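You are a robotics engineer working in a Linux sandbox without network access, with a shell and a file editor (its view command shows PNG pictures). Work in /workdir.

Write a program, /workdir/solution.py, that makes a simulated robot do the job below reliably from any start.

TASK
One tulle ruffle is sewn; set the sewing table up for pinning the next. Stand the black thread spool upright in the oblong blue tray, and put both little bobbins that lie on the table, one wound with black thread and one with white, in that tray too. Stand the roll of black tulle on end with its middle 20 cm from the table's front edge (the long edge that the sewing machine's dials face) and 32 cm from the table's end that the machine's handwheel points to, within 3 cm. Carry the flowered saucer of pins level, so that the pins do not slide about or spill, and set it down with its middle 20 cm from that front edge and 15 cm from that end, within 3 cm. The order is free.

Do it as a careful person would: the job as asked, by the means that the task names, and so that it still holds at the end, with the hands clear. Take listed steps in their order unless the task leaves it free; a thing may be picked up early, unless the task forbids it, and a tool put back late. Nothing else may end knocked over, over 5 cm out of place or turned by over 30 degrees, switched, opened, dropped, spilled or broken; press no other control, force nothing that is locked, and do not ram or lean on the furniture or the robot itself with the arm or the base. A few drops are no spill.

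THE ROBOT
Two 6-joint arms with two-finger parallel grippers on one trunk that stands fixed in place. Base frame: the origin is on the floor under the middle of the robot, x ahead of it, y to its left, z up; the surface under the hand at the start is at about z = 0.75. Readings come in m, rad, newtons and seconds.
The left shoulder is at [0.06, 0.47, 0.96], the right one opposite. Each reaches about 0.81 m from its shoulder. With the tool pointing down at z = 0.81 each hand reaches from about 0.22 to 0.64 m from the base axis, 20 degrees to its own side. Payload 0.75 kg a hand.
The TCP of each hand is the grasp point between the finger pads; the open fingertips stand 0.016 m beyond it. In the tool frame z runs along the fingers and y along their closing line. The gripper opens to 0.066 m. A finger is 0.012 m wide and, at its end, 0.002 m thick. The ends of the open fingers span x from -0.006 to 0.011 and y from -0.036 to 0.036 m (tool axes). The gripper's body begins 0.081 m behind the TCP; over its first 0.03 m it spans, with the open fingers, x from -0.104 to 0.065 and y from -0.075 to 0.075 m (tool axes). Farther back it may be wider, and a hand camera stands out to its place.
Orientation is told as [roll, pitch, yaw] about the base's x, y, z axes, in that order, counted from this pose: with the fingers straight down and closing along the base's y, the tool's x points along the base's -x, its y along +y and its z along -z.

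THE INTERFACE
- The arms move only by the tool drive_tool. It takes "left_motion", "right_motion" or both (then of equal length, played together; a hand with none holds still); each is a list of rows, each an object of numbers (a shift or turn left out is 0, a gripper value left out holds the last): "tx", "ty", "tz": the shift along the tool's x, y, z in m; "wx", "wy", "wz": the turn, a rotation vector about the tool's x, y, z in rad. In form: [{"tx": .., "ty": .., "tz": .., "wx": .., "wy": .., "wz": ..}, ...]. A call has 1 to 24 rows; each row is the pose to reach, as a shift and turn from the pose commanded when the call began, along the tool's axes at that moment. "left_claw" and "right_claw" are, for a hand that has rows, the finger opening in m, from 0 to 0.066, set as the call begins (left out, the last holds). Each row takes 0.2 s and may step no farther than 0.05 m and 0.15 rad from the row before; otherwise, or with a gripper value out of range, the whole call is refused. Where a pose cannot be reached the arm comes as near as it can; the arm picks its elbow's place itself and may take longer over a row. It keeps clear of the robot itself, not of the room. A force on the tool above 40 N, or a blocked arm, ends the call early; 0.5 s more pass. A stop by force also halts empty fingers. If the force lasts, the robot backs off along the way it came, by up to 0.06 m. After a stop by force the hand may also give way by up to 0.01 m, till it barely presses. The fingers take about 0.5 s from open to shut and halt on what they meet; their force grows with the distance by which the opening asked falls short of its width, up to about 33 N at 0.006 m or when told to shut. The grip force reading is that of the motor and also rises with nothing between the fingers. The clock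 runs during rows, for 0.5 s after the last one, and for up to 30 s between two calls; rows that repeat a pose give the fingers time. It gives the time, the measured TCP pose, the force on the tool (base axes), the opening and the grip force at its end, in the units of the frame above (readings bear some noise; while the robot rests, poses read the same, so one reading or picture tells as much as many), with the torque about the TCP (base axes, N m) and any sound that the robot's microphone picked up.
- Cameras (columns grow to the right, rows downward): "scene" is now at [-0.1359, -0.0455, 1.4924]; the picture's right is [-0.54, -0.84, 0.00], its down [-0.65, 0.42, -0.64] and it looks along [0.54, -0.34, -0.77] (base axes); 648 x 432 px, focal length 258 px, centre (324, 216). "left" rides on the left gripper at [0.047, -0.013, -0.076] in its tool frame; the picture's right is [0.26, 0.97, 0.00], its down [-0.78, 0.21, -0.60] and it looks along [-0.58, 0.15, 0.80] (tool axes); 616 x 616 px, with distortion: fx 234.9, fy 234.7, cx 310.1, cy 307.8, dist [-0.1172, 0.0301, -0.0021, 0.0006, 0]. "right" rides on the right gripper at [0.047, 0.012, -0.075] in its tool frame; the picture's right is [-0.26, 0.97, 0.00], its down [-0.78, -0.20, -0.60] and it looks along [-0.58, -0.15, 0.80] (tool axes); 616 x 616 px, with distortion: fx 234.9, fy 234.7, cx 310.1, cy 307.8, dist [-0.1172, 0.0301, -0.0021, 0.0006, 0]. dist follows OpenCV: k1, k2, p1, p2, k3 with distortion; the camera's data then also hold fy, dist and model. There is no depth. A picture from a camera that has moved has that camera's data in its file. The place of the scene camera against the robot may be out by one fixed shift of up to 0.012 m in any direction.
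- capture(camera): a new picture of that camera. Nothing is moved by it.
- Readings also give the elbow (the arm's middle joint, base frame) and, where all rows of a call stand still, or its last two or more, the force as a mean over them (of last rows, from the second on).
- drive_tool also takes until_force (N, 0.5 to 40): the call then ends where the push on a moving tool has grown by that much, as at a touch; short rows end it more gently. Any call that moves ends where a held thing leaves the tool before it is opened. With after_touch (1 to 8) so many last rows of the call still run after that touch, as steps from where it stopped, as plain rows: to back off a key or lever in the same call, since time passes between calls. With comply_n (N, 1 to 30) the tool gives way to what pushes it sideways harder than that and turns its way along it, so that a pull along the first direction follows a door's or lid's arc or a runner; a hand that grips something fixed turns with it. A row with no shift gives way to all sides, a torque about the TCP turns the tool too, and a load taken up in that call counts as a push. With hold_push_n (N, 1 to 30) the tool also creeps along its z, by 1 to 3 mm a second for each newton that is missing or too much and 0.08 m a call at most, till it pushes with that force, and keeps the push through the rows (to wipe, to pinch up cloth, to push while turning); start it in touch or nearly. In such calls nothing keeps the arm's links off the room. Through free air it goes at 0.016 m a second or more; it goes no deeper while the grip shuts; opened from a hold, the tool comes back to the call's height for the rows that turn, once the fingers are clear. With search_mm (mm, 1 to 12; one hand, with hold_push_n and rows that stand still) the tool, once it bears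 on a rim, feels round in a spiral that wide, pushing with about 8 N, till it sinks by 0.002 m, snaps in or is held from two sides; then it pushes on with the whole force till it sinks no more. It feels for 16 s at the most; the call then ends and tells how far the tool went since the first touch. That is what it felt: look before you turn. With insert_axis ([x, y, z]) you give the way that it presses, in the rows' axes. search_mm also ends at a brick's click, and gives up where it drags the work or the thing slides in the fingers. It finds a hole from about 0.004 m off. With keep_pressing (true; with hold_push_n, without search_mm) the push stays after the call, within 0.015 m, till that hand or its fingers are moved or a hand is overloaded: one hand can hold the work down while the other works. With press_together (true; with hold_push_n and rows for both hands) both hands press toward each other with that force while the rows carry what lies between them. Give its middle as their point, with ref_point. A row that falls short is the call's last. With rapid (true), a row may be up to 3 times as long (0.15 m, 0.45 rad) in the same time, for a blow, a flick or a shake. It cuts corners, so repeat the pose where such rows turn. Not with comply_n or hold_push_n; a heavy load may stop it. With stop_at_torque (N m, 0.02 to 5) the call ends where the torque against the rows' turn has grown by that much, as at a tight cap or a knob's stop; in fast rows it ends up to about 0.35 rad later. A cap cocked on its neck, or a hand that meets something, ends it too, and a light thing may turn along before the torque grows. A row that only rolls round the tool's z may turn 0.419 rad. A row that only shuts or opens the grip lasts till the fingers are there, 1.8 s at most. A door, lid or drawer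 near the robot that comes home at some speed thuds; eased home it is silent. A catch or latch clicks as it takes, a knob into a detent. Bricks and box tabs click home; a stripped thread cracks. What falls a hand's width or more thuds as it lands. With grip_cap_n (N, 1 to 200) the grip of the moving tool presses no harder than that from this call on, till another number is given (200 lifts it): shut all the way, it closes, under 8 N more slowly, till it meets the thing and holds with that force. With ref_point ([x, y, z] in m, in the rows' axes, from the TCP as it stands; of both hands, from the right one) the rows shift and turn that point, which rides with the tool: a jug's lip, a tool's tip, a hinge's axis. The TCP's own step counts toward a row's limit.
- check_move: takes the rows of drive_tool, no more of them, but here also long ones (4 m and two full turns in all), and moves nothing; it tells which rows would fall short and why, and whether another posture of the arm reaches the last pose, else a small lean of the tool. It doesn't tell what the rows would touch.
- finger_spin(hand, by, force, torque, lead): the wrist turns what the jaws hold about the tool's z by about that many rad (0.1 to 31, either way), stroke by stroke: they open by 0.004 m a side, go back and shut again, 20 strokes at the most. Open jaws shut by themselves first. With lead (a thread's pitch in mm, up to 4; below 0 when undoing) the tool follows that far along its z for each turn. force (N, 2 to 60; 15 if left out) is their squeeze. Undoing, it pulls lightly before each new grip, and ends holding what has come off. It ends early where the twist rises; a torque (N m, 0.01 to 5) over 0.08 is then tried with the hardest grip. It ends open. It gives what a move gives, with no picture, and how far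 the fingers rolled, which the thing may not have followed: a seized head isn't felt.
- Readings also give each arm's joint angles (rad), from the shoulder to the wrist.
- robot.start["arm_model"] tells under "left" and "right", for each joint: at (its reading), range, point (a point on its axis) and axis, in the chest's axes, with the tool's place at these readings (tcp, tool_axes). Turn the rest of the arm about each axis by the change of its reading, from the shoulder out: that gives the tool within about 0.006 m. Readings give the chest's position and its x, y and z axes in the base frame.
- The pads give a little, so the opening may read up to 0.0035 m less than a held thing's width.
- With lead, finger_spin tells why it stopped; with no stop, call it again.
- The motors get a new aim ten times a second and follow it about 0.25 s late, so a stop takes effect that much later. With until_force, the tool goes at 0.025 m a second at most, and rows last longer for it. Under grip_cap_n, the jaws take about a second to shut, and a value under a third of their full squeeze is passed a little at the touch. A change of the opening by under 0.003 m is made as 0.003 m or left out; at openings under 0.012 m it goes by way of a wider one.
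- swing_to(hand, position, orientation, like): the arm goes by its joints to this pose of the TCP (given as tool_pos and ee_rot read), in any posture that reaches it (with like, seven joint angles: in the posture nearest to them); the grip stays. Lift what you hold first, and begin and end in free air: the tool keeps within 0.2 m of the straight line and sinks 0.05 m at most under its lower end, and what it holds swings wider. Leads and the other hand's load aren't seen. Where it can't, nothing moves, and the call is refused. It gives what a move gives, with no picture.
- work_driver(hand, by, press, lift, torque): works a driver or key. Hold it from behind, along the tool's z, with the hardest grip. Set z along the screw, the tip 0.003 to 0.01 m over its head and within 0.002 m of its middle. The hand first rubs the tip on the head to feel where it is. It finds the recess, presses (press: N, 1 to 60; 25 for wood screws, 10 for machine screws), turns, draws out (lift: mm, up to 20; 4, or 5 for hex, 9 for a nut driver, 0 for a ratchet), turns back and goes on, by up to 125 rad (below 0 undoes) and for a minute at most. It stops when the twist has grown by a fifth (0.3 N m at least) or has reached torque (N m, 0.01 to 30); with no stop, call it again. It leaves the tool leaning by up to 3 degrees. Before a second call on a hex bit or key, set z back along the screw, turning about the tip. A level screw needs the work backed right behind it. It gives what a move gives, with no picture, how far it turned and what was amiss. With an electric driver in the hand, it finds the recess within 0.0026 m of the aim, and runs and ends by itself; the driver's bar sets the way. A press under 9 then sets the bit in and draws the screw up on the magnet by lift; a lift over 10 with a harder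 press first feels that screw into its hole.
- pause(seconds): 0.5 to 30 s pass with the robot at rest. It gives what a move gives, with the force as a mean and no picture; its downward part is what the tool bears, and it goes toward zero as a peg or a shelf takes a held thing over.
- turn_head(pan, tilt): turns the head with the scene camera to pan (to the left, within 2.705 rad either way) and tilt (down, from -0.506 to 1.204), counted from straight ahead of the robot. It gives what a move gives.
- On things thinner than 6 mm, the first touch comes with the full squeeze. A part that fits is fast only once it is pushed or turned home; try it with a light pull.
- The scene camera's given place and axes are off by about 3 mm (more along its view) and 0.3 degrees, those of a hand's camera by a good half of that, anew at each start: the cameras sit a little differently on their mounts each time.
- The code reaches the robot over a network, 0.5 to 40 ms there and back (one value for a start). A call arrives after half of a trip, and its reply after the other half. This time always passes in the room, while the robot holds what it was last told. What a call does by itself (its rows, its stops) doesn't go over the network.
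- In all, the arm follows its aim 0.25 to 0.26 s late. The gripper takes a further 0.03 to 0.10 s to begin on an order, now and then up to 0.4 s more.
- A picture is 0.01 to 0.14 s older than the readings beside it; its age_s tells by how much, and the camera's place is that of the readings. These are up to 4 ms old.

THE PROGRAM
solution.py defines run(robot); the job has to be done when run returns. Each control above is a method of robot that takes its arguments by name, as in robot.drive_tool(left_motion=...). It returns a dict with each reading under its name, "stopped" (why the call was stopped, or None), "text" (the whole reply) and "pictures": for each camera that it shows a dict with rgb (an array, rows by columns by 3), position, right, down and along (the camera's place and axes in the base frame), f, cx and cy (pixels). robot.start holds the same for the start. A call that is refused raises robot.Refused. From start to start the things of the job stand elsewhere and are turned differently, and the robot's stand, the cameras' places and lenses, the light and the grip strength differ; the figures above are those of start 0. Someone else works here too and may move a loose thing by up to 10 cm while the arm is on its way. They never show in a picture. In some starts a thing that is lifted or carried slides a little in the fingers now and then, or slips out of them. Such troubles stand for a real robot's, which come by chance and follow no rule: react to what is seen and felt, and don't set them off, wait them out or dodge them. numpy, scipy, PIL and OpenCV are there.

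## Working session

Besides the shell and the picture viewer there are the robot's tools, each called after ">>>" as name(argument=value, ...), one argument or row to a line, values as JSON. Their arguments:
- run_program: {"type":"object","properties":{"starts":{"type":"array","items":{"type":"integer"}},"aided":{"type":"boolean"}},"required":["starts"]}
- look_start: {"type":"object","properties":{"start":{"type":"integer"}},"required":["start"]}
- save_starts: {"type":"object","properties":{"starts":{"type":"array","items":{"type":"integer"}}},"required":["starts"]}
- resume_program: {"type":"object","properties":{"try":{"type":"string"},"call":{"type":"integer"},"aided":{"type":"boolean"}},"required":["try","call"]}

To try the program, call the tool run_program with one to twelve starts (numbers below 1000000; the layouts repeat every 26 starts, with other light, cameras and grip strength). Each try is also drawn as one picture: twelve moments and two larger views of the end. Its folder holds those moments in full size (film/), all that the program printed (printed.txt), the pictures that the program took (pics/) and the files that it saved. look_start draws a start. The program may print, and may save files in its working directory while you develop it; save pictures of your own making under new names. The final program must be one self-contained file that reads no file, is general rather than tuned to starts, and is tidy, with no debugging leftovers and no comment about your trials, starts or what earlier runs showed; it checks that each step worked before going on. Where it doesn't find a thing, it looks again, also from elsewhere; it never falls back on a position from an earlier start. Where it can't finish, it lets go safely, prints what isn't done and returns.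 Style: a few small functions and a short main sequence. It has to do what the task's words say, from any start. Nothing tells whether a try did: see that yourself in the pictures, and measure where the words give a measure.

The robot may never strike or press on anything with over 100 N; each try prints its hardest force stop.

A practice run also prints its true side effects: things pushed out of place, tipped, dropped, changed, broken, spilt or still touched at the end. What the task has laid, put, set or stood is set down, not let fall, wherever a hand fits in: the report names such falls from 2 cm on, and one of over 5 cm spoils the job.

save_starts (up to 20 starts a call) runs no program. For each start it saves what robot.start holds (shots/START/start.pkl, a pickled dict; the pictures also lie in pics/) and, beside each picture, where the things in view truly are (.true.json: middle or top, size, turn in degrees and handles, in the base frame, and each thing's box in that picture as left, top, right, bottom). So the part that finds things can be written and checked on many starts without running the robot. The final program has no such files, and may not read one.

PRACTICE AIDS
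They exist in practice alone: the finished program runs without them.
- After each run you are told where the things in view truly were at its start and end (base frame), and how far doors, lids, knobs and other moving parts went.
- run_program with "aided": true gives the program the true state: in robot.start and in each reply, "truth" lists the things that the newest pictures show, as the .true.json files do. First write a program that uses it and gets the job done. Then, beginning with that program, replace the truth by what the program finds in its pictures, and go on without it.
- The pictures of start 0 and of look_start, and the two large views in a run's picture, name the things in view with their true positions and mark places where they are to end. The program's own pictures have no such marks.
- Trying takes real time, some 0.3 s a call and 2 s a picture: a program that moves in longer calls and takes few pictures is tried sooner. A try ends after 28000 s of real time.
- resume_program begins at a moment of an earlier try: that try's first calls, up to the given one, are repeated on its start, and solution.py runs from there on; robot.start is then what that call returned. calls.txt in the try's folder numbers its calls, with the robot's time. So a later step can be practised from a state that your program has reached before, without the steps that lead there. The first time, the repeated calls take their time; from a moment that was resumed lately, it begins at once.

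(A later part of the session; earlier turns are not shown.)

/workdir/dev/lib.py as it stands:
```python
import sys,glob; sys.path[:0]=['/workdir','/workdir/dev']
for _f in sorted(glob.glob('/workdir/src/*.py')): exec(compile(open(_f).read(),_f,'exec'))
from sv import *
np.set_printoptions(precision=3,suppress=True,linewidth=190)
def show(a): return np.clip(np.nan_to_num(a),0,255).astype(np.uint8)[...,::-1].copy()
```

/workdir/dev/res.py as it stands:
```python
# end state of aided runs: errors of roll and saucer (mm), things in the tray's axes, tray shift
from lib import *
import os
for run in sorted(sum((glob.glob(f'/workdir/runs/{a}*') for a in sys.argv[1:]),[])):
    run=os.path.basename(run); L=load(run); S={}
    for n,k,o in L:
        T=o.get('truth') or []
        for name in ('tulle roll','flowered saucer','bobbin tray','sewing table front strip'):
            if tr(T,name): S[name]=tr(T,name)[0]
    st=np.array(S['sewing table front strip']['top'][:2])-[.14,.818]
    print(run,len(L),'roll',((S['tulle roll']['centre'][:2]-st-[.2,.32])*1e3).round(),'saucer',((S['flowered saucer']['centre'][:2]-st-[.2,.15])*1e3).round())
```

>>> run_program(
  starts=[201,202,203,204,205,206,207,208,209,210,211,212],
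  aided=true,
)

```text
start 201: the program ran to its end; ended at 331 s after 191 calls; force stops 0; side effects: none; picture: runs/037_start201/film.png
truly, at the start (base frame, m): thread spool middle [0.269, 0.107, 0.777], turned -7.0 degrees; bobbin tray top [0.328, 0.026, 0.752], turned -110.0 degrees; wound bobbin middle [0.38, -0.081, 0.756], turned 70.0 degrees; wound bobbin middle [0.258, -0.178, 0.756], turned -139.0 degrees; tulle roll middle [0.57, -0.304, 0.83], turned -115.0 degrees; sewing table front strip top [0.26, 0.298, 0.75], turned -90.0 degrees; flowered saucer middle [0.731, -0.278, 0.764], turned -90.0 degrees; bobbin tray middle [0.328, 0.026, 0.758], turned -110.0 degrees; gathered tulle ruffle middle [0.543, -0.03, 0.78], its own corners [[0.497, -0.118, 0.751], [0.504, 0.058, 0.786], [0.504, 0.068, 0.812], [0.496, -0.09, 0.816]], 44% lying open; thread spool middle [0.31, 0.248, 0.777], turned -90.0 degrees; speed slider middle [0.78, 0.005, 0.959], slid to 0.022 (shut 0.022, open 0.044); reverse lever middle [0.776, 0.061, 0.976], slid to -0.0 (shut 0.0, open 0.012); stitch length dial middle [0.773, -0.131, 0.971], turned to 60.0 degrees (shut 0.0, open 180.0); stitch pattern dial middle [0.772, -0.134, 0.873], turned to 0.0 degrees (shut 0.0, open 180.0)
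truly, at the end (base frame, m): thread spool middle [0.32, 0.016, 0.781], turned -51.0 degrees; bobbin tray top [0.327, 0.025, 0.752], turned -110.0 degrees; wound bobbin middle [0.354, 0.029, 0.76], turned 94.0 degrees; wound bobbin middle [0.317, 0.045, 0.76], turned -167.0 degrees; tulle roll middle [0.328, -0.198, 0.83], turned -101.0 degrees; sewing table front strip top [0.26, 0.298, 0.75], turned -90.0 degrees; flowered saucer middle [0.335, -0.362, 0.764], turned -48.0 degrees; thread spool middle [0.31, 0.248, 0.777], turned -90.0 degrees
truly, parts that move: speed slider slides from 22 (shut) to 44 (open) mm: 22 at the start, 22 to 22 on the way, 22 at the end; reverse lever slides from 0 (shut) to 12 (open) mm: -0 at the start, -0 to -0 on the way, -0 at the end; stitch length dial turns from 0 (shut) to 180 (open) degrees: 60 at the start, 60 to 60 on the way, 60 at the end; stitch pattern dial turns from 0 (shut) to 180 (open) degrees: 0 at the start, 0 to 0 on the way, 0 at the end; accessory drawer slides from 0 (shut) to 48 (open) mm: 0 at the start, 0 to 0 on the way, 0 at the end; bobbin cover slides from 0 (shut) to 34 (open) mm: 0 at the start, 0 to 0 on the way, 0 at the end; starch spray trigger turns from 0 (shut) to 22 (open) degrees: -0 at the start, -0 to -0 on the way, -0 at the end; handwheel turns from 0 (shut) to 360 (open) degrees: -0 at the start, -0 to -0 on the way, -0 at the end

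start 202: the program ran to its end; ended at 335 s after 188 calls; force stops 0; side effects: none; picture: runs/037_start202/film.png
truly, at the start (base frame, m): thread spool middle [0.361, 0.282, 0.777], turned -163.0 degrees; bobbin tray top [0.268, 0.146, 0.752], turned 55.0 degrees; wound bobbin middle [0.327, -0.021, 0.756], turned -56.0 degrees; wound bobbin middle [0.37, -0.021, 0.756], turned 113.0 degrees; tulle roll middle [0.539, -0.223, 0.83], turned -105.0 degrees; sewing table front strip top [0.31, 0.398, 0.75], turned -90.0 degrees; flowered saucer middle [0.718, -0.276, 0.764], turned 53.0 degrees; bobbin tray middle [0.268, 0.146, 0.758], turned 55.0 degrees; gathered tulle ruffle middle [0.593, 0.07, 0.78], its own corners [[0.547, -0.018, 0.751], [0.554, 0.158, 0.786], [0.554, 0.168, 0.812], [0.546, 0.01, 0.816]], 44% lying open; thread spool middle [0.36, 0.348, 0.777], turned -90.0 degrees
truly, at the end (base frame, m): thread spool middle [0.258, 0.133, 0.781], turned 175.0 degrees; bobbin tray top [0.263, 0.15, 0.752], turned 55.0 degrees; wound bobbin middle [0.287, 0.133, 0.76], turned -56.0 degrees; wound bobbin middle [0.254, 0.17, 0.76], turned 39.0 degrees; tulle roll middle [0.367, -0.103, 0.83], turned -77.0 degrees; sewing table front strip top [0.31, 0.398, 0.75], turned -90.0 degrees; flowered saucer middle [0.369, -0.261, 0.764], turned 84.0 degrees; thread spool middle [0.36, 0.348, 0.777], turned -90.0 degrees; sewing pin middle [0.35, -0.278, 0.757], turned -51.0 degrees; sewing pin middle [0.36, -0.282, 0.757], turned 137.0 degrees; sewing pin middle [0.373, -0.273, 0.757], turned -173.0 degrees; sewing pin middle [0.379, -0.276, 0.757], turned 10.0 degrees; sewing pin middle [0.379, -0.269, 0.757], turned 3.0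 degrees; sewing pin middle [0.367, -0.261, 0.757], turned -141.0 degrees; sewing pin middle [0.357, -0.25, 0.757], turned -137.0 degrees; sewing pin middle [0.364, -0.255, 0.757], turned 46.0 degrees
truly, parts that move: stitch length dial turns from 0 (shut) to 180 (open) degrees: 60 at the start, 60 to 60 on the way, 60 at the end; starch spray trigger turns from 0 (shut) to 22 (open) degrees: -0 at the start, -0 to -0 on the way, -0 at the end; power switch turns from -14 (shut) to 14 (open) degrees: 14 at the start, 14 to 14 on the way, 14 at the end; stitch pattern dial turns from 0 (shut) to 180 (open) degrees: 0 at the start, 0 to 0 on the way, 0 at the end; handwheel turns from 0 (shut) to 360 (open) degrees: -0 at the start, -0 to -0 on the way, -0 at the end; starch spray trigger turns from 0 (shut) to 22 (open) degrees: -0 at the start, -0 to -0 on the way, -0 at the end; starch spray trigger turns from 0 (shut) to 22 (open) degrees: -0 at the start, -0 to -0 on the way, -0 at the end

start 203: the program ran to its end; ended at 318 s after 190 calls; force stops 0; side effects: none; picture: runs/037_start203/film.png
truly, at the start (base frame, m): thread spool middle [0.275, 0.16, 0.777], turned -129.0 degrees; bobbin tray top [0.278, 0.058, 0.752], turned -95.0 degrees; wound bobbin middle [0.291, -0.013, 0.756], turned 177.0 degrees; wound bobbin middle [0.27, -0.079, 0.756], turned -2.0 degrees; tulle roll middle [0.561, -0.295, 0.83], turned -43.0 degrees; sewing table front strip top [0.26, 0.348, 0.75], turned -90.0 degrees; flowered saucer middle [0.732, -0.228, 0.764], turned -90.0 degrees; bobbin tray middle [0.278, 0.058, 0.758], turned -95.0 degrees; gathered tulle ruffle middle [0.543, 0.021, 0.78], its own corners [[0.497, -0.067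, 0.751], [0.504, 0.108, 0.786], [0.504, 0.118, 0.812], [0.496, -0.04, 0.816]], 44% lying open; thread spool middle [0.31, 0.298, 0.777], turned -90.0 degrees; speed slider middle [0.78, 0.055, 0.959], slid to 0.022 (shut 0.022, open 0.044); stitch length dial middle [0.773, -0.081, 0.971], turned to 60.0 degrees (shut 0.0, open 180.0); stitch pattern dial middle [0.772, -0.084, 0.873], turned to 0.0 degrees (shut 0.0, open 180.0)
truly, at the end (base frame, m): thread spool middle [0.277, 0.075, 0.781], turned -147.0 degrees; bobbin tray top [0.278, 0.066, 0.752], turned -96.0 degrees; wound bobbin middle [0.305, 0.062, 0.76], turned -120.0 degrees; wound bobbin middle [0.256, 0.051, 0.76], turned 6.0 degrees; tulle roll middle [0.324, -0.145, 0.83], turned -18.0 degrees; sewing table front strip top [0.26, 0.348, 0.75], turned -90.0 degrees; flowered saucer middle [0.316, -0.325, 0.764], turned -58.0 degrees; sewing pin middle [0.317, -0.341, 0.757], turned 74.0 degrees; sewing pin middle [0.312, -0.336, 0.757], turned -100.0 degrees; sewing pin middle [0.329, -0.333, 0.757], turned -88.0 degrees; sewing pin middle [0.305, -0.326, 0.757], turned -137.0 degrees; sewing pin middle [0.338, -0.337, 0.757], turned 69.0 degrees; thread spool middle [0.31, 0.298, 0.777], turned -90.0 degrees; sewing pin middle [0.3, -0.32, 0.757], turned -130.0 degrees; sewing pin middle [0.318, -0.323, 0.757], turned 78.0 degrees; sewing pin middle [0.307, -0.319, 0.757], turned 45.0 degrees
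truly, parts that move: speed slider slides from 22 (shut) to 44 (open) mm: 22 at the start, 22 to 22 on the way, 22 at the end; stitch length dial turns from 0 (shut) to 180 (open) degrees: 60 at the start, 60 to 60 on the way, 60 at the end; stitch pattern dial turns from 0 (shut) to 180 (open) degrees: 0 at the start, 0 to 0 on the way, 0 at the end; starch spray trigger turns from 0 (shut) to 22 (open) degrees: -0 at the start, -0 to -0 on the way, -0 at the end; power switch turns from -14 (shut) to 14 (open) degrees: 14 at the start, 14 to 14 on the way, 14 at the end; handwheel turns from 0 (shut) to 360 (open) degrees: -0 at the start, -0 to -0 on the way, -0 at the end; starch spray trigger turns from 0 (shut) to 22 (open) degrees: -0 at the start, -0 to -0 on the way, -0 at the end; starch spray trigger turns from 0 (shut) to 22 (open) degrees: -0 at the start, -0 to -0 on the way, -0 at the end

start 204: the program ran to its end; ended at 392 s after 223 calls; force stops 0; side effects: none; picture: runs/037_start204/film.png
truly, at the start (base frame, m): thread spool middle [0.403, 0.283, 0.777], turned 12.0 degrees; bobbin tray top [0.36, 0.14, 0.752], turned -62.0 degrees; wound bobbin middle [0.434, -0.042, 0.756], turned -171.0 degrees; wound bobbin middle [0.252, 0.105, 0.756], turned -23.0 degrees; tulle roll middle [0.561, -0.244, 0.83], turned -62.0 degrees; sewing table front strip top [0.31, 0.398, 0.75], turned -90.0 degrees; flowered saucer middle [0.723, -0.244, 0.764], turned 97.0 degrees; bobbin tray middle [0.36, 0.14, 0.758], turned -62.0 degrees; thread spool middle [0.36, 0.348, 0.777], turned -90.0 degrees; gathered tulle ruffle middle [0.593, 0.07, 0.78], its own corners [[0.547, -0.018, 0.751], [0.554, 0.158, 0.786], [0.554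, 0.168, 0.812], [0.546, 0.01, 0.816]], 44% lying open
truly, at the end (base frame, m): thread spool middle [0.352, 0.144, 0.781], turned -96.0 degrees; bobbin tray top [0.361, 0.14, 0.752], turned -62.0 degrees; wound bobbin middle [0.332, 0.122, 0.76], turned -117.0 degrees; wound bobbin middle [0.385, 0.15, 0.76], turned 12.0 degrees; tulle roll middle [0.383, -0.099, 0.83], turned -47.0 degrees; sewing table front strip top [0.31, 0.398, 0.75], turned -90.0 degrees; flowered saucer middle [0.377, -0.273, 0.764], turned 113.0 degrees; thread spool middle [0.36, 0.348, 0.777], turned -90.0 degrees; sewing pin middle [0.368, -0.288, 0.757], turned -23.0 degrees; sewing pin middle [0.358, -0.254, 0.758], turned -96.0 degrees; sewing pin middle [0.365, -0.252, 0.758], turned 67.0 degrees; sewing pin middle [0.356, -0.243, 0.759], turned -122.0 degrees; sewing pin middle [0.375, -0.247, 0.758], turned 86.0 degrees; sewing pin middle [0.377, -0.248, 0.758], turned 86.0 degrees; sewing pin middle [0.374, -0.235, 0.761], turned -100.0 degrees; sewing machine plug middle [0.5, -0.415, 0.668], turned 0.0 degrees
truly, parts that move: accessory drawer slides from 0 (shut) to 48 (open) mm: 0 at the start, 0 to 0 on the way, 0 at the end; stitch pattern dial turns from 0 (shut) to 180 (open) degrees: 0 at the start, 0 to 0 on the way, 0 at the end; stitch length dial turns from 0 (shut) to 180 (open) degrees: 60 at the start, 60 to 60 on the way, 60 at the end; power switch turns from -14 (shut) to 14 (open) degrees: 14 at the start, 14 to 14 on the way, 14 at the end; speed slider slides from 22 (shut) to 44 (open) mm: 22 at the start, 22 to 22 on the way, 22 at the end; start stop button slides from 0 (shut) to 2 (open) mm: -0 at the start, -0 to -0 on the way, -0 at the end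; reverse lever slides from 0 (shut) to 12 (open) mm: -0 at the start, -0 to -0 on the way, -0 at the end; bobbin cover slides from 0 (shut) to 34 (open) mm: 0 at the start, 0 to 0 on the way, 0 at the end
#113 Setback: the left arm did not get there (stopped in row 1 (left hand): the held thing left the tool; the commanded pose is now the measured one)

start 205: the program ran to its end; ended at 355 s after 199 calls; force stops 0; side effects: none; picture: runs/037_start205/film.png
truly, at the start (base frame, m): thread spool middle [0.433, 0.193, 0.777], turned 15.0 degrees; bobbin tray top [0.36, 0.036, 0.752], turned 90.0 degrees; wound bobbin middle [0.353, -0.195, 0.756], turned 108.0 degrees; wound bobbin middle [0.375, -0.038, 0.756], turned -171.0 degrees; tulle roll middle [0.526, -0.355, 0.83], turned 116.0 degrees; sewing table front strip top [0.31, 0.298, 0.75], turned -90.0 degrees; flowered saucer middle [0.727, -0.341, 0.764], turned -168.0 degrees; bobbin tray middle [0.36, 0.036, 0.758], turned 90.0 degrees; gathered tulle ruffle middle [0.593, -0.029, 0.78], its own corners [[0.547, -0.117, 0.751], [0.554, 0.058, 0.786], [0.554, 0.068, 0.812], [0.546, -0.09, 0.816]], 44% lying open; thread spool middle [0.36, 0.248, 0.777], turned -90.0 degrees
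truly, at the end (base frame, m): thread spool middle [0.345, 0.039, 0.781], turned -11.0 degrees; bobbin tray top [0.35, 0.027, 0.752], turned 89.0 degrees; wound bobbin middle [0.367, 0.02, 0.76], turned 156.0 degrees; wound bobbin middle [0.323, 0.021, 0.76], turned -155.0 degrees; tulle roll middle [0.375, -0.201, 0.83], turned 131.0 degrees; sewing table front strip top [0.31, 0.298, 0.75], turned -90.0 degrees; flowered saucer middle [0.368, -0.377, 0.764], turned -135.0 degrees; thread spool middle [0.36, 0.248, 0.777], turned -90.0 degrees
truly, parts that move: accessory drawer slides from 0 (shut) to 48 (open) mm: 0 at the start, 0 to 0 on the way, 0 at the end; start stop button slides from 0 (shut) to 2 (open) mm: -0 at the start, -0 to -0 on the way, -0 at the end; reverse lever slides from 0 (shut) to 12 (open) mm: -0 at the start, -0 to -0 on the way, -0 at the end; bobbin cover slides from 0 (shut) to 34 (open) mm: 0 at the start, 0 to 0 on the way, 0 at the end; starch spray trigger turns from 0 (shut) to 22 (open) degrees: -0 at the start, -0 to -0 on the way, -0 at the end; stitch length dial turns from 0 (shut) to 180 (open) degrees: 60 at the start, 60 to 60 on the way, 60 at the end; stitch pattern dial turns from 0 (shut) to 180 (open) degrees: 0 at the start, 0 to 0 on the way, 0 at the end; handwheel turns from 0 (shut) to 360 (open) degrees: -0 at the start, -0 to -0 on the way, -0 at the end

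start 206: the program ran to its end; ended at 359 s after 213 calls; force stops 0; side effects: none; picture: runs/037_start206/film.png
truly, at the start (base frame, m): thread spool middle [0.39, 0.138, 0.777], turned 118.0 degrees; bobbin tray top [0.289, 0.027, 0.752], turned 145.0 degrees; wound bobbin middle [0.355, -0.145, 0.756], turned 159.0 degrees; wound bobbin middle [0.268, -0.144, 0.756], turned 27.0 degrees; tulle roll middle [0.553, -0.303, 0.83], turned -126.0 degrees; sewing table front strip top [0.31, 0.298, 0.75], turned -90.0 degrees; flowered saucer middle [0.734, -0.347, 0.764], turned 170.0 degrees; bobbin tray middle [0.289, 0.027, 0.758], turned 145.0 degrees; thread spool middle [0.36, 0.248, 0.777], turned -90.0 degrees; gathered tulle ruffle middle [0.593, -0.029, 0.78], its own corners [[0.547, -0.117, 0.751], [0.554, 0.058, 0.786], [0.554, 0.068, 0.812], [0.546, -0.09, 0.816]], 44% lying open
truly, at the end (base frame, m): thread spool middle [0.271, 0.028, 0.781], turned 79.0 degrees; wound bobbin middle [0.271, 0.003, 0.76], turned 168.0 degrees; wound bobbin middle [0.301, 0.046, 0.76], turned -38.0 degrees; tulle roll middle [0.373, -0.199, 0.83], turned -102.0 degrees; sewing table front strip top [0.31, 0.298, 0.75], turned -90.0 degrees; flowered saucer middle [0.378, -0.363, 0.764], turned -144.0 degrees; thread spool middle [0.36, 0.248, 0.777], turned -90.0 degrees; sewing machine plug middle [0.5, -0.515, 0.668], turned 0.0 degrees
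truly, parts that move: accessory drawer slides from 0 (shut) to 48 (open) mm: 0 at the start, 0 to 0 on the way, 0 at the end; reverse lever slides from 0 (shut) to 12 (open) mm: -0 at the start, -0 to -0 on the way, -0 at the end; start stop button slides from 0 (shut) to 2 (open) mm: -0 at the start, -0 to -0 on the way, -0 at the end; stitch length dial turns from 0 (shut) to 180 (open) degrees: 60 at the start, 60 to 60 on the way, 60 at the end; stitch pattern dial turns from 0 (shut) to 180 (open) degrees: 0 at the start, 0 to 0 on the way, 0 at the end; starch spray trigger turns from 0 (shut) to 22 (open) degrees: -0 at the start, -0 to -0 on the way, -0 at the end; handwheel turns from 0 (shut) to 360 (open) degrees: -0 at the start, -0 to -0 on the way, -0 at the end; starch spray trigger turns from 0 (shut) to 22 (open) degrees: -0 at the start, -0 to -0 on the way, -0 at the end

start 207: the program ran to its end; ended at 345 s after 194 calls; force stops 0; side effects: none; picture: runs/037_start207/film.png
truly, at the start (base frame, m): thread spool middle [0.226, 0.082, 0.777], turned -45.0 degrees; bobbin tray top [0.34, 0.04, 0.752], turned -22.0 degrees; wound bobbin middle [0.23, -0.153, 0.756], turned -154.0 degrees; wound bobbin middle [0.203, -0.005, 0.756], turned -19.0 degrees; tulle roll middle [0.49, -0.326, 0.83], turned 131.0 degrees; sewing table front strip top [0.26, 0.298, 0.75], turned -90.0 degrees; flowered saucer middle [0.671, -0.364, 0.764], turned 126.0 degrees; bobbin tray middle [0.34, 0.04, 0.758], turned -22.0 degrees; gathered tulle ruffle middle [0.543, -0.03, 0.78], its own corners [[0.497, -0.118, 0.751], [0.504, 0.058, 0.786], [0.504, 0.068, 0.812], [0.496, -0.09, 0.816]], 44% lying open; thread spool middle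 [0.31, 0.248, 0.777], turned -90.0 degrees
truly, at the end (base frame, m): thread spool middle [0.328, 0.037, 0.781], turned -12.0 degrees; bobbin tray top [0.336, 0.033, 0.752], turned -22.0 degrees; wound bobbin middle [0.341, 0.01, 0.76], turned 170.0 degrees; wound bobbin middle [0.349, 0.059, 0.76], turned 23.0 degrees; tulle roll middle [0.316, -0.204, 0.83], turned 129.0 degrees; sewing table front strip top [0.26, 0.298, 0.75], turned -90.0 degrees; flowered saucer middle [0.316, -0.38, 0.764], turned 156.0 degrees; sewing pin middle [0.301, -0.381, 0.757], turned 127.0 degrees; sewing pin middle [0.313, -0.369, 0.757], turned 114.0 degrees; sewing machine plug middle [0.45, -0.515, 0.668], turned 0.0 degrees; thread spool middle [0.31, 0.248, 0.777], turned -90.0 degrees
truly, parts that move: reverse lever slides from 0 (shut) to 12 (open) mm: -0 at the start, -0 to -0 on the way, -0 at the end; speed slider slides from 22 (shut) to 44 (open) mm: 22 at the start, 22 to 22 on the way, 22 at the end; accessory drawer slides from 0 (shut) to 48 (open) mm: 0 at the start, 0 to 0 on the way, 0 at the end; stitch pattern dial turns from 0 (shut) to 180 (open) degrees: 0 at the start, 0 to 0 on the way, 0 at the end; start stop button slides from 0 (shut) to 2 (open) mm: -0 at the start, -0 to -0 on the way, -0 at the end; bobbin cover slides from 0 (shut) to 34 (open) mm: 0 at the start, 0 to 0 on the way, 0 at the end; stitch length dial turns from 0 (shut) to 180 (open) degrees: 60 at the start, 60 to 60 on the way, 60 at the end; handwheel turns from 0 (shut) to 360 (open) degrees: -0 at the start, -0 to -0 on the way, -0 at the end

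start 208: the program ran to its end; ended at 2153 s after 1065 calls; force stops 0; side effects: none; picture: runs/037_start208/film.png
truly, at the start (base frame, m): thread spool middle [0.33, 0.141, 0.777], turned -8.0 degrees; bobbin tray top [0.439, -0.02, 0.752], turned 34.0 degrees; wound bobbin middle [0.418, -0.25, 0.756], turned -112.0 degrees; wound bobbin middle [0.253, -0.046, 0.756], turned -179.0 degrees; tulle roll middle [0.615, -0.394, 0.83], turned -14.0 degrees; sewing table front strip top [0.36, 0.248, 0.75], turned -90.0 degrees; flowered saucer middle [0.759, -0.386, 0.764], turned -89.0 degrees; bobbin tray middle [0.439, -0.02, 0.758], turned 34.0 degrees; thread spool middle [0.41, 0.198, 0.777], turned -90.0 degrees; gathered tulle ruffle middle [0.643, -0.079, 0.78], its own corners [[0.597, -0.167, 0.751], [0.604, 0.008, 0.786], [0.604, 0.018, 0.812], [0.596, -0.14, 0.816]], 44% lying open
truly, at the end (base frame, m): thread spool middle [0.431, -0.023, 0.781], turned -31.0 degrees; bobbin tray top [0.437, -0.014, 0.752], turned 34.0 degrees; wound bobbin middle [0.462, -0.023, 0.76], turned -129.0 degrees; wound bobbin middle [0.421, 0.01, 0.76], turned -105.0 degrees; tulle roll middle [0.431, -0.254, 0.83], turned -2.0 degrees; sewing table front strip top [0.36, 0.248, 0.75], turned -90.0 degrees; flowered saucer middle [0.42, -0.42, 0.764], turned -54.0 degrees
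truly, parts that move: reverse lever slides from 0 (shut) to 12 (open) mm: -0 at the start, -0 to -0 on the way, -0 at the end; speed slider slides from 22 (shut) to 44 (open) mm: 22 at the start, 22 to 22 on the way, 22 at the end; accessory drawer slides from 0 (shut) to 48 (open) mm: 0 at the start, 0 to 0 on the way, 0 at the end; stitch pattern dial turns from 0 (shut) to 180 (open) degrees: 0 at the start, 0 to 0 on the way, 0 at the end; stitch length dial turns from 0 (shut) to 180 (open) degrees: 60 at the start, 60 to 60 on the way, 60 at the end; start stop button slides from 0 (shut) to 2 (open) mm: -0 at the start, -0 to -0 on the way, -0 at the end; starch spray trigger turns from 0 (shut) to 22 (open) degrees: -0 at the start, -0 to -0 on the way, -0 at the end; power switch turns from -14 (shut) to 14 (open) degrees: 14 at the start, 14 to 14 on the way, 14 at the end
#151 Setback: the bobbin is not where it was
#204 Setback: the bobbin is not where it was
#249 Setback: no bobbin was found that a hand gets at
#296 Setback: no bobbin was found that a hand gets at
#343 Setback: no bobbin was found that a hand gets at
#390 Setback: no bobbin was found that a hand gets at
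#437 Setback: no bobbin was found that a hand gets at
#565 Setback: no bobbin was found that a hand gets at
#616 Setback: no bobbin was found that a hand gets at
#667 Setback: no bobbin was found that a hand gets at
#692 Setback: the bobbin is not where it was
#750 Setback: no bobbin was found that a hand gets at
#801 Setback: no bobbin was found that a hand gets at
#852 Setback: no bobbin was found that a hand gets at
#903 Setback: no bobbin was found that a hand gets at
#954 Setback: no bobbin was found that a hand gets at
#1013 Setback: the bobbin is not where it was
#1062 Setback: no bobbin was found that a hand gets at
#1065 Not done: bobbins and spool into the tray

start 209: the program ran to its end; ended at 306 s after 178 calls; force stops 0; side effects: none; picture: runs/037_start209/film.png
truly, at the start (base frame, m): thread spool middle [0.461, 0.172, 0.777], turned -129.0 degrees; bobbin tray top [0.286, 0.046, 0.752], turned 16.0 degrees; wound bobbin middle [0.406, 0.116, 0.756], turned 42.0 degrees; wound bobbin middle [0.425, 0.04, 0.756], turned -63.0 degrees; tulle roll middle [0.585, -0.299, 0.83], turned -173.0 degrees; sewing table front strip top [0.36, 0.348, 0.75], turned -90.0 degrees; flowered saucer middle [0.75, -0.312, 0.764], turned -27.0 degrees; bobbin tray middle [0.286, 0.046, 0.758], turned 16.0 degrees; thread spool middle [0.41, 0.298, 0.777], turned -90.0 degrees; gathered tulle ruffle middle [0.643, 0.02, 0.78], its own corners [[0.597, -0.068, 0.751], [0.604, 0.108, 0.786], [0.604, 0.118, 0.812], [0.596, -0.04, 0.816]], 44% lying open
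truly, at the end (base frame, m): thread spool middle [0.276, 0.038, 0.781], turned -152.0 degrees; bobbin tray top [0.286, 0.045, 0.752], turned 17.0 degrees; wound bobbin middle [0.279, 0.071, 0.76], turned -35.0 degrees; wound bobbin middle [0.294, 0.018, 0.76], turned -99.0 degrees; tulle roll middle [0.417, -0.149, 0.83], turned -151.0 degrees; sewing table front strip top [0.36, 0.348, 0.75], turned -90.0 degrees; flowered saucer middle [0.423, -0.315, 0.764], turned 2.0 degrees; thread spool middle [0.41, 0.298, 0.777], turned -90.0 degrees
truly, parts that move: accessory drawer slides from 0 (shut) to 48 (open) mm: 0 at the start, 0 to 0 on the way, 0 at the end; starch spray trigger turns from 0 (shut) to 22 (open) degrees: -0 at the start, -0 to -0 on the way, -0 at the end; stitch length dial turns from 0 (shut) to 180 (open) degrees: 60 at the start, 60 to 60 on the way, 60 at the end; power switch turns from -14 (shut) to 14 (open) degrees: 14 at the start, 14 to 14 on the way, 14 at the end; stitch pattern dial turns from 0 (shut) to 180 (open) degrees: 0 at the start, 0 to 0 on the way, 0 at the end; handwheel turns from 0 (shut) to 360 (open) degrees: -0 at the start, -0 to -0 on the way, -0 at the end; starch spray trigger turns from 0 (shut) to 22 (open) degrees: -0 at the start, -0 to -0 on the way, -0 at the end; starch spray trigger turns from 0 (shut) to 22 (open) degrees: -0 at the start, -0 to -0 on the way, -0 at the end

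start 210: the program ran to its end; ended at 337 s after 190 calls; force stops 0; side effects: none; picture: runs/037_start210/film.png
truly, at the start (base frame, m): thread spool middle [0.304, 0.094, 0.777], turned 143.0 degrees; bobbin tray top [0.327, 0.0, 0.752], turned 88.0 degrees; wound bobbin middle [0.245, -0.02, 0.756], turned -165.0 degrees; wound bobbin middle [0.33, -0.108, 0.756], turned -171.0 degrees; tulle roll middle [0.562, -0.309, 0.83], turned -97.0 degrees; sewing table front strip top [0.26, 0.298, 0.75], turned -90.0 degrees; flowered saucer middle [0.731, -0.278, 0.764], turned -90.0 degrees; bobbin tray middle [0.327, 0.0, 0.758], turned 88.0 degrees; gathered tulle ruffle middle [0.543, -0.03, 0.78], its own corners [[0.497, -0.118, 0.751], [0.504, 0.058, 0.786], [0.504, 0.068, 0.812], [0.496, -0.09, 0.816]], 44% lying open; thread spool middle [0.31, 0.248, 0.777], turned -90.0 degrees; reverse lever middle [0.776, 0.061, 0.976], slid to -0.0 (shut 0.0, open 0.012); speed slider middle [0.78, 0.005, 0.959], slid to 0.022 (shut 0.022, open 0.044); start stop button middle [0.782, 0.133, 0.973], slid to -0.0 (shut 0.0, open 0.002); stitch length dial middle [0.773, -0.131, 0.971], turned to 60.0 degrees (shut 0.0, open 180.0)
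truly, at the end (base frame, m): thread spool middle [0.322, -0.015, 0.781], turned 94.0 degrees; bobbin tray top [0.325, -0.003, 0.752], turned 88.0 degrees; wound bobbin middle [0.355, -0.001, 0.76], turned 180.0 degrees; wound bobbin middle [0.296, 0.0, 0.76], turned 124.0 degrees; tulle roll middle [0.318, -0.198, 0.83], turned -80.0 degrees; sewing table front strip top [0.26, 0.298, 0.75], turned -90.0 degrees; flowered saucer middle [0.32, -0.379, 0.764], turned -48.0 degrees; thread spool middle [0.31, 0.248, 0.777], turned -90.0 degrees
truly, parts that move: reverse lever slides from 0 (shut) to 12 (open) mm: -0 at the start, -0 to -0 on the way, -0 at the end; speed slider slides from 22 (shut) to 44 (open) mm: 22 at the start, 22 to 22 on the way, 22 at the end; start stop button slides from 0 (shut) to 2 (open) mm: -0 at the start, -0 to -0 on the way, -0 at the end; stitch length dial turns from 0 (shut) to 180 (open) degrees: 60 at the start, 60 to 60 on the way, 60 at the end; stitch pattern dial turns from 0 (shut) to 180 (open) degrees: 0 at the start, 0 to 0 on the way, 0 at the end; accessory drawer slides from 0 (shut) to 48 (open) mm: 0 at the start, 0 to 0 on the way, 0 at the end; starch spray trigger turns from 0 (shut) to 22 (open) degrees: -0 at the start, -0 to -0 on the way, -0 at the end; handwheel turns from 0 (shut) to 360 (open) degrees: -0 at the start, -0 to -0 on the way, -0 at the end

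start 211: the program ran to its end; ended at 383 s after 208 calls; force stops 0; side effects: none; picture: runs/037_start211/film.png
truly, at the start (base frame, m): thread spool middle [0.434, 0.188, 0.777], turned 101.0 degrees; bobbin tray top [0.286, 0.224, 0.752], turned -159.0 degrees; wound bobbin middle [0.26, 0.023, 0.756], turned 123.0 degrees; wound bobbin middle [0.372, -0.044, 0.756], turned 61.0 degrees; tulle roll middle [0.531, -0.204, 0.83], turned 143.0 degrees; sewing table front strip top [0.31, 0.398, 0.75], turned -90.0 degrees; flowered saucer middle [0.707, -0.242, 0.764], turned 125.0 degrees; bobbin tray middle [0.286, 0.224, 0.758], turned -159.0 degrees; thread spool middle [0.36, 0.348, 0.777], turned -90.0 degrees; gathered tulle ruffle middle [0.593, 0.07, 0.78], its own corners [[0.547, -0.018, 0.751], [0.554, 0.158, 0.786], [0.554, 0.168, 0.812], [0.546, 0.01, 0.816]], 44% lying open
truly, at the end (base frame, m): thread spool middle [0.263, 0.213, 0.781], turned 70.0 degrees; bobbin tray top [0.272, 0.223, 0.752], turned -159.0 degrees; wound bobbin middle [0.283, 0.191, 0.76], turned 49.0 degrees; wound bobbin middle [0.261, 0.249, 0.76], turned 1.0 degrees; tulle roll middle [0.364, -0.1, 0.83], turned 157.0 degrees; sewing table front strip top [0.31, 0.398, 0.75], turned -90.0 degrees; flowered saucer middle [0.366, -0.268, 0.764], turned 150.0 degrees; thread spool middle [0.36, 0.348, 0.777], turned -90.0 degrees; sewing pin middle [0.342, -0.268, 0.757], turned -83.0 degrees; sewing pin middle [0.358, -0.27, 0.757], turned 113.0 degrees; sewing pin middle [0.352, -0.267, 0.757], turned 120.0 degrees; sewing pin middle [0.357, -0.254, 0.757], turned -78.0 degrees; sewing pin middle [0.365, -0.257, 0.757], turned 108.0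 degrees; sewing pin middle [0.367, -0.253, 0.757], turned 108.0 degrees; bobbin tray middle [0.272, 0.223, 0.758], turned -159.0 degrees
truly, parts that move: stitch pattern dial turns from 0 (shut) to 180 (open) degrees: 0 at the start, 0 to 0 on the way, 0 at the end; reverse lever slides from 0 (shut) to 12 (open) mm: -0 at the start, -0 to -0 on the way, -0 at the end; accessory drawer slides from 0 (shut) to 48 (open) mm: 0 at the start, 0 to 0 on the way, 0 at the end; speed slider slides from 22 (shut) to 44 (open) mm: 22 at the start, 22 to 22 on the way, 22 at the end; start stop button slides from 0 (shut) to 2 (open) mm: -0 at the start, -0 to -0 on the way, -0 at the end; bobbin cover slides from 0 (shut) to 34 (open) mm: 0 at the start, 0 to 0 on the way, 0 at the end; stitch length dial turns from 0 (shut) to 180 (open) degrees: 60 at the start, 60 to 60 on the way, 60 at the end; starch spray trigger turns from 0 (shut) to 22 (open) degrees: -0 at the start, -0 to -0 on the way, -0 at the end
#58 Setback: the bobbin is not where it was
#138 Setback: the roll is not where it was

start 212: the program ran to its end; ended at 371 s after 211 calls; force stops 0; side effects: none; picture: runs/037_start212/film.png
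truly, at the start (base frame, m): thread spool middle [0.313, 0.188, 0.777], turned 22.0 degrees; bobbin tray top [0.284, 0.045, 0.752], turned -10.0 degrees; wound bobbin middle [0.419, -0.204, 0.756], turned 2.0 degrees; wound bobbin middle [0.369, 0.03, 0.756], turned 177.0 degrees; tulle roll middle [0.609, -0.298, 0.83], turned -76.0 degrees; sewing table front strip top [0.31, 0.298, 0.75], turned -90.0 degrees; flowered saucer middle [0.752, -0.289, 0.764], turned -93.0 degrees; bobbin tray middle [0.284, 0.045, 0.758], turned -10.0 degrees; thread spool middle [0.36, 0.248, 0.777], turned -90.0 degrees; gathered tulle ruffle middle [0.593, -0.03, 0.78], its own corners [[0.547, -0.118, 0.751], [0.554, 0.058, 0.786], [0.554, 0.068, 0.812], [0.546, -0.09, 0.816]], 44% lying open
truly, at the end (base frame, m): thread spool middle [0.3, 0.044, 0.781], turned 18.0 degrees; bobbin tray top [0.289, 0.043, 0.752], turned -10.0 degrees; wound bobbin middle [0.294, 0.076, 0.76], turned 55.0 degrees; wound bobbin middle [0.284, 0.014, 0.76], turned 112.0 degrees; tulle roll middle [0.367, -0.205, 0.83], turned -63.0 degrees; sewing table front strip top [0.31, 0.298, 0.75], turned -90.0 degrees; flowered saucer middle [0.363, -0.38, 0.764], turned -66.0 degrees; thread spool middle [0.36, 0.248, 0.777], turned -90.0 degrees
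truly, parts that move: stitch pattern dial turns from 0 (shut) to 180 (open) degrees: 0 at the start, 0 to 0 on the way, 0 at the end; stitch length dial turns from 0 (shut) to 180 (open) degrees: 60 at the start, 60 to 60 on the way, 60 at the end; handwheel turns from 0 (shut) to 360 (open) degrees: -0 at the start, -0 to -0 on the way, -0 at the end; starch spray trigger turns from 0 (shut) to 22 (open) degrees: -0 at the start, -0 to -0 on the way, -0 at the end; starch spray trigger turns from 0 (shut) to 22 (open) degrees: -0 at the start, -0 to -0 on the way, -0 at the end; starch spray trigger turns from 0 (shut) to 22 (open) degrees: -0 at the start, -0 to -0 on the way, -0 at the end; power switch turns from -14 (shut) to 14 (open) degrees: 14 at the start, 14 to 14 on the way, 14 at the end
#93 Setback: the left arm did not get there (stopped in row 4 (left hand): the held thing left the tool; the commanded pose is now the measured one)
```

```bash
cd /workdir; python3 dev/t46.py 037; python3 dev/t48.py carry 037; python3 dev/t48.py land 037; (cd dev; python3 res.py 037)
```

```text
037_start201 last med 1.4 max 1.6 @ 191 from [] rel [177] ['Fz9 drop1.2']
037_start202 last med 0.9 max 1.6 @ 188 from [] rel [172] ['Fz9 drop-0.4']
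037_start203 last med 0.5 max 1.1 @ 190 from [] rel [176] ['Fz17 drop2.0']
037_start204 last med 9.9 max 14.7 @ 223 from [188] rel [209] ['Fz9 drop0.5']
037_start205 last med 6.4 max 10.6 @ 199 from [192] rel [185] ['Fz19 drop4.8']
037_start206 last med 0.6 max 1.4 @ 213 from [] rel [161, 199] ['Fz10 drop0.2', 'Fz10 drop0.2']
037_start207 last med 0.7 max 1.3 @ 194 from [] rel [178] ['Fz8 drop0.7']
037_start208 last med 0.8 max 0.9 @ 1045 from [] rel [507] ['Fz9 drop1.1']
037_start209 last med 1.0 max 2.0 @ 178 from [] rel [164] ['Fz9 drop1.8']
037_start210 last med 1.6 max 2.9 @ 178 from [156] rel [171] ['Fz8 drop0.1']
037_start211 last med 0.7 max 1.0 @ 208 from [] rel [196] ['Fz9 drop0.6']
037_start212 last med 0.8 max 1.2 @ 211 from [] rel [197] ['Fz8 drop0.1']
037_start201 h18 T2 c4,43 p1 | h20 T2 c4,43 p1 | h15 T2 c4,41 p0 | h16 T2 c6,51 p1 | h20 T2 c6,52 p1 | h19 T2 c6,54 p1
037_start202 h14 T2 c4,45 p1 | h22 T1 c4,44 p1 | h14 T2 c2,46 p1 | h18 T3 c3,47 p1 | h18 T3 c5,53 p1
037_start203 h15 T3 c4,53 p0 | h20 T0 c4,52 p0 | h22 T1 c4,54 p0 | h24 T1 c4,56 p1 | h30 T1 c3,54 p1 | h31 T1 c4,61 p1
037_start204 h14 T5 c1,52 p1 | h20 T1 c2,52 p1 | h19 T2 c-1,54 p10 | h24 T2 c-1,57 p10 | h25 T1 c-1,56 p10
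037_start205 h21 T1 c7,50 p1 | h23 T1 c7,50 p1 | h19 T1 c7,51 p1 | h23 T1 c7,53 p1 | h26 T2 c8,58 p1
037_start206 h17 T1 c1,42 p1 | h22 T2 c0,38 p1 | h12 T1 c1,42 p1 | h17 T2 c1,42 p1 | h17 T1 c2,48 p1
037_start206 h22 T1 c5,47 p1 | h22 T2 c3,41 p1 | h18 T2 c5,46 p1
037_start207 h17 T1 c6,49 p1 | h21 T1 c6,53 p0 | h20 T1 c6,52 p0 | h23 T1 c6,55 p1 | h25 T1 c6,56 p1
037_start208 h15 T1 c5,49 p0 | h23 T1 c5,48 p1 | h17 T2 c6,50 p0 | h23 T2 c5,49 p0 | h24 T2 c8,57 p1
037_start209 h16 T0 c4,54 p1 | h25 T1 c3,50 p1 | h21 T1 c5,56 p1 | h25 T1 c5,56 p1 | h23 T2 c6,58 p1
037_start210 h14 T3 c2,51 p1 | h21 T0 c2,51 p2 | h21 T0 c2,52 p2 | h23 T0 c3,53 p1 | h24 T1 c5,58 p1 | h25 T1 c6,64 p1
037_start211 h21 T3 c6,49 p1 | h21 T1 c6,50 p0 | h19 T1 c7,50 p1 | h17 T1 c6,51 p1 | h18 T1 c7,55 p0
037_start212 h17 T4 c4,52 p2 | h24 T1 c4,51 p1 | h22 T0 c4,52 p1 | h27 T1 c4,54 p1 | h26 T0 c4,55 p1 | h26 T0 c4,55 p1
037_start201 -4.6 F-12 h10 T5 b0.2 | -0.9 F4 h8 T6 b0.3 | -3.6 F7 h5 T6 b-0.4 | -1.6 F7 h3 T5 b0.5 | -3.0 F9 h2 T4 b1.9
037_start202 -2.7 F9 h7 T3 b-0.4 | -3.4 F7 h3 T3 b-0.1 | -1.5 F8 h2 T3 b0.4 | -2.3 F8 h1 T1 b0.8 | -2.0 F9 h0 T1 b2.0
037_start203 -1.7 F5 h4 T3 b-1.0 | -2.3 F8 h2 T3 b-1.0 | -2.6 F9 h1 T2 b0.5 | -2.1 F10 h0 T1 b1.1 | -1.0 F17 h0 T0 b2.1
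037_start204 -5.2 F5 h8 T4 b0.0 | -2.3 F8 h5 T4 b-0.3 | -2.4 F8 h3 T4 b-0.3 | -1.8 F9 h2 T3 b0.5 | -3.0 F9 h1 T2 b2.0
037_start205 -4.2 F6 h2 T2 b-0.2 | -0.4 F4 h2 T2 b-0.3 | -1.8 F6 h1 T1 b0.3 | -2.6 F12 h0 T0 b1.0 | -0.1 F19 h0 T0 b2.2
037_start206 -3.0 F-15 h9 T3 b0.1 | -1.3 F6 h8 T3 b0.1 | -2.5 F4 h4 T4 b-0.2 | -3.2 F8 h2 T3 b0.3 | -2.2 F10 h1 T2 b1.7
037_start206 -1.5 F6 h8 T3 b0.0 | -1.9 F3 h6 T3 b0.3 | -3.6 F7 h3 T3 b0.5 | -1.2 F6 h1 T2 b0.2 | -2.5 F10 h1 T1 b1.7
037_start207 -2.9 F7 h6 T3 b0.1 | -2.3 F8 h4 T4 b0.1 | -2.5 F7 h2 T3 b-0.1 | -1.6 F6 h1 T2 b0.9 | -3.2 F8 h0 T0 b3.2
037_start208 -1.5 F3 h8 T2 b0.3 | -2.8 F6 h5 T3 b0.1 | -3.6 F6 h1 T2 b0.1 | -1.1 F4 h1 T2 b0.6 | -2.7 F9 h0 T0 b2.0
037_start209 -2.8 F4 h11 T7 b0.3 | -2.7 F4 h8 T7 b0.3 | -4.0 F6 h4 T7 b0.1 | -1.0 F7 h4 T6 b1.0 | -2.2 F9 h3 T5 b2.3
037_start210 -4.1 F6 h7 T5 b0.4 | -1.2 F6 h6 T5 b0.2 | -1.7 F6 h4 T5 b0.1 | -2.8 F8 h2 T4 b1.2 | -3.0 F8 h1 T2 b3.6
037_start211 -2.2 F8 h8 T3 b0.0 | -2.7 F7 h5 T3 b-0.1 | -2.0 F5 h3 T3 b0.3 | -3.0 F6 h1 T2 b1.1 | -1.6 F9 h1 T1 b2.3
037_start212 -4.2 F6 h6 T5 b0.3 | -1.2 F2 h5 T5 b0.0 | -2.8 F7 h3 T4 b0.6 | -1.9 F8 h2 T3 b1.2 | -2.7 F8 h1 T2 b2.4
037_start201 192 roll [8. 2.] saucer [15.  8.]
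037_start202 189 roll [-3. -3.] saucer [-1.  9.]
037_start203 191 roll [4. 5.] saucer [-4. -5.]
037_start204 224 roll [13.  1.] saucer [ 7. -3.]
037_start205 200 roll [ 5. -1.] saucer [-2. -7.]
037_start206 214 roll [3. 1.] saucer [8. 7.]
037_start207 195 roll [-4. -4.] saucer [ -4. -10.]
037_start208 1066 roll [11. -4.] saucer [ 0. -0.]
037_start209 179 roll [-3.  1.] saucer [3. 5.]
037_start210 191 roll [-2.  2.] saucer [ 0. -9.]
037_start211 209 roll [-6. -0.] saucer [-4.  2.]
037_start212 212 roll [-3. -5.] saucer [ -7. -10.]
```

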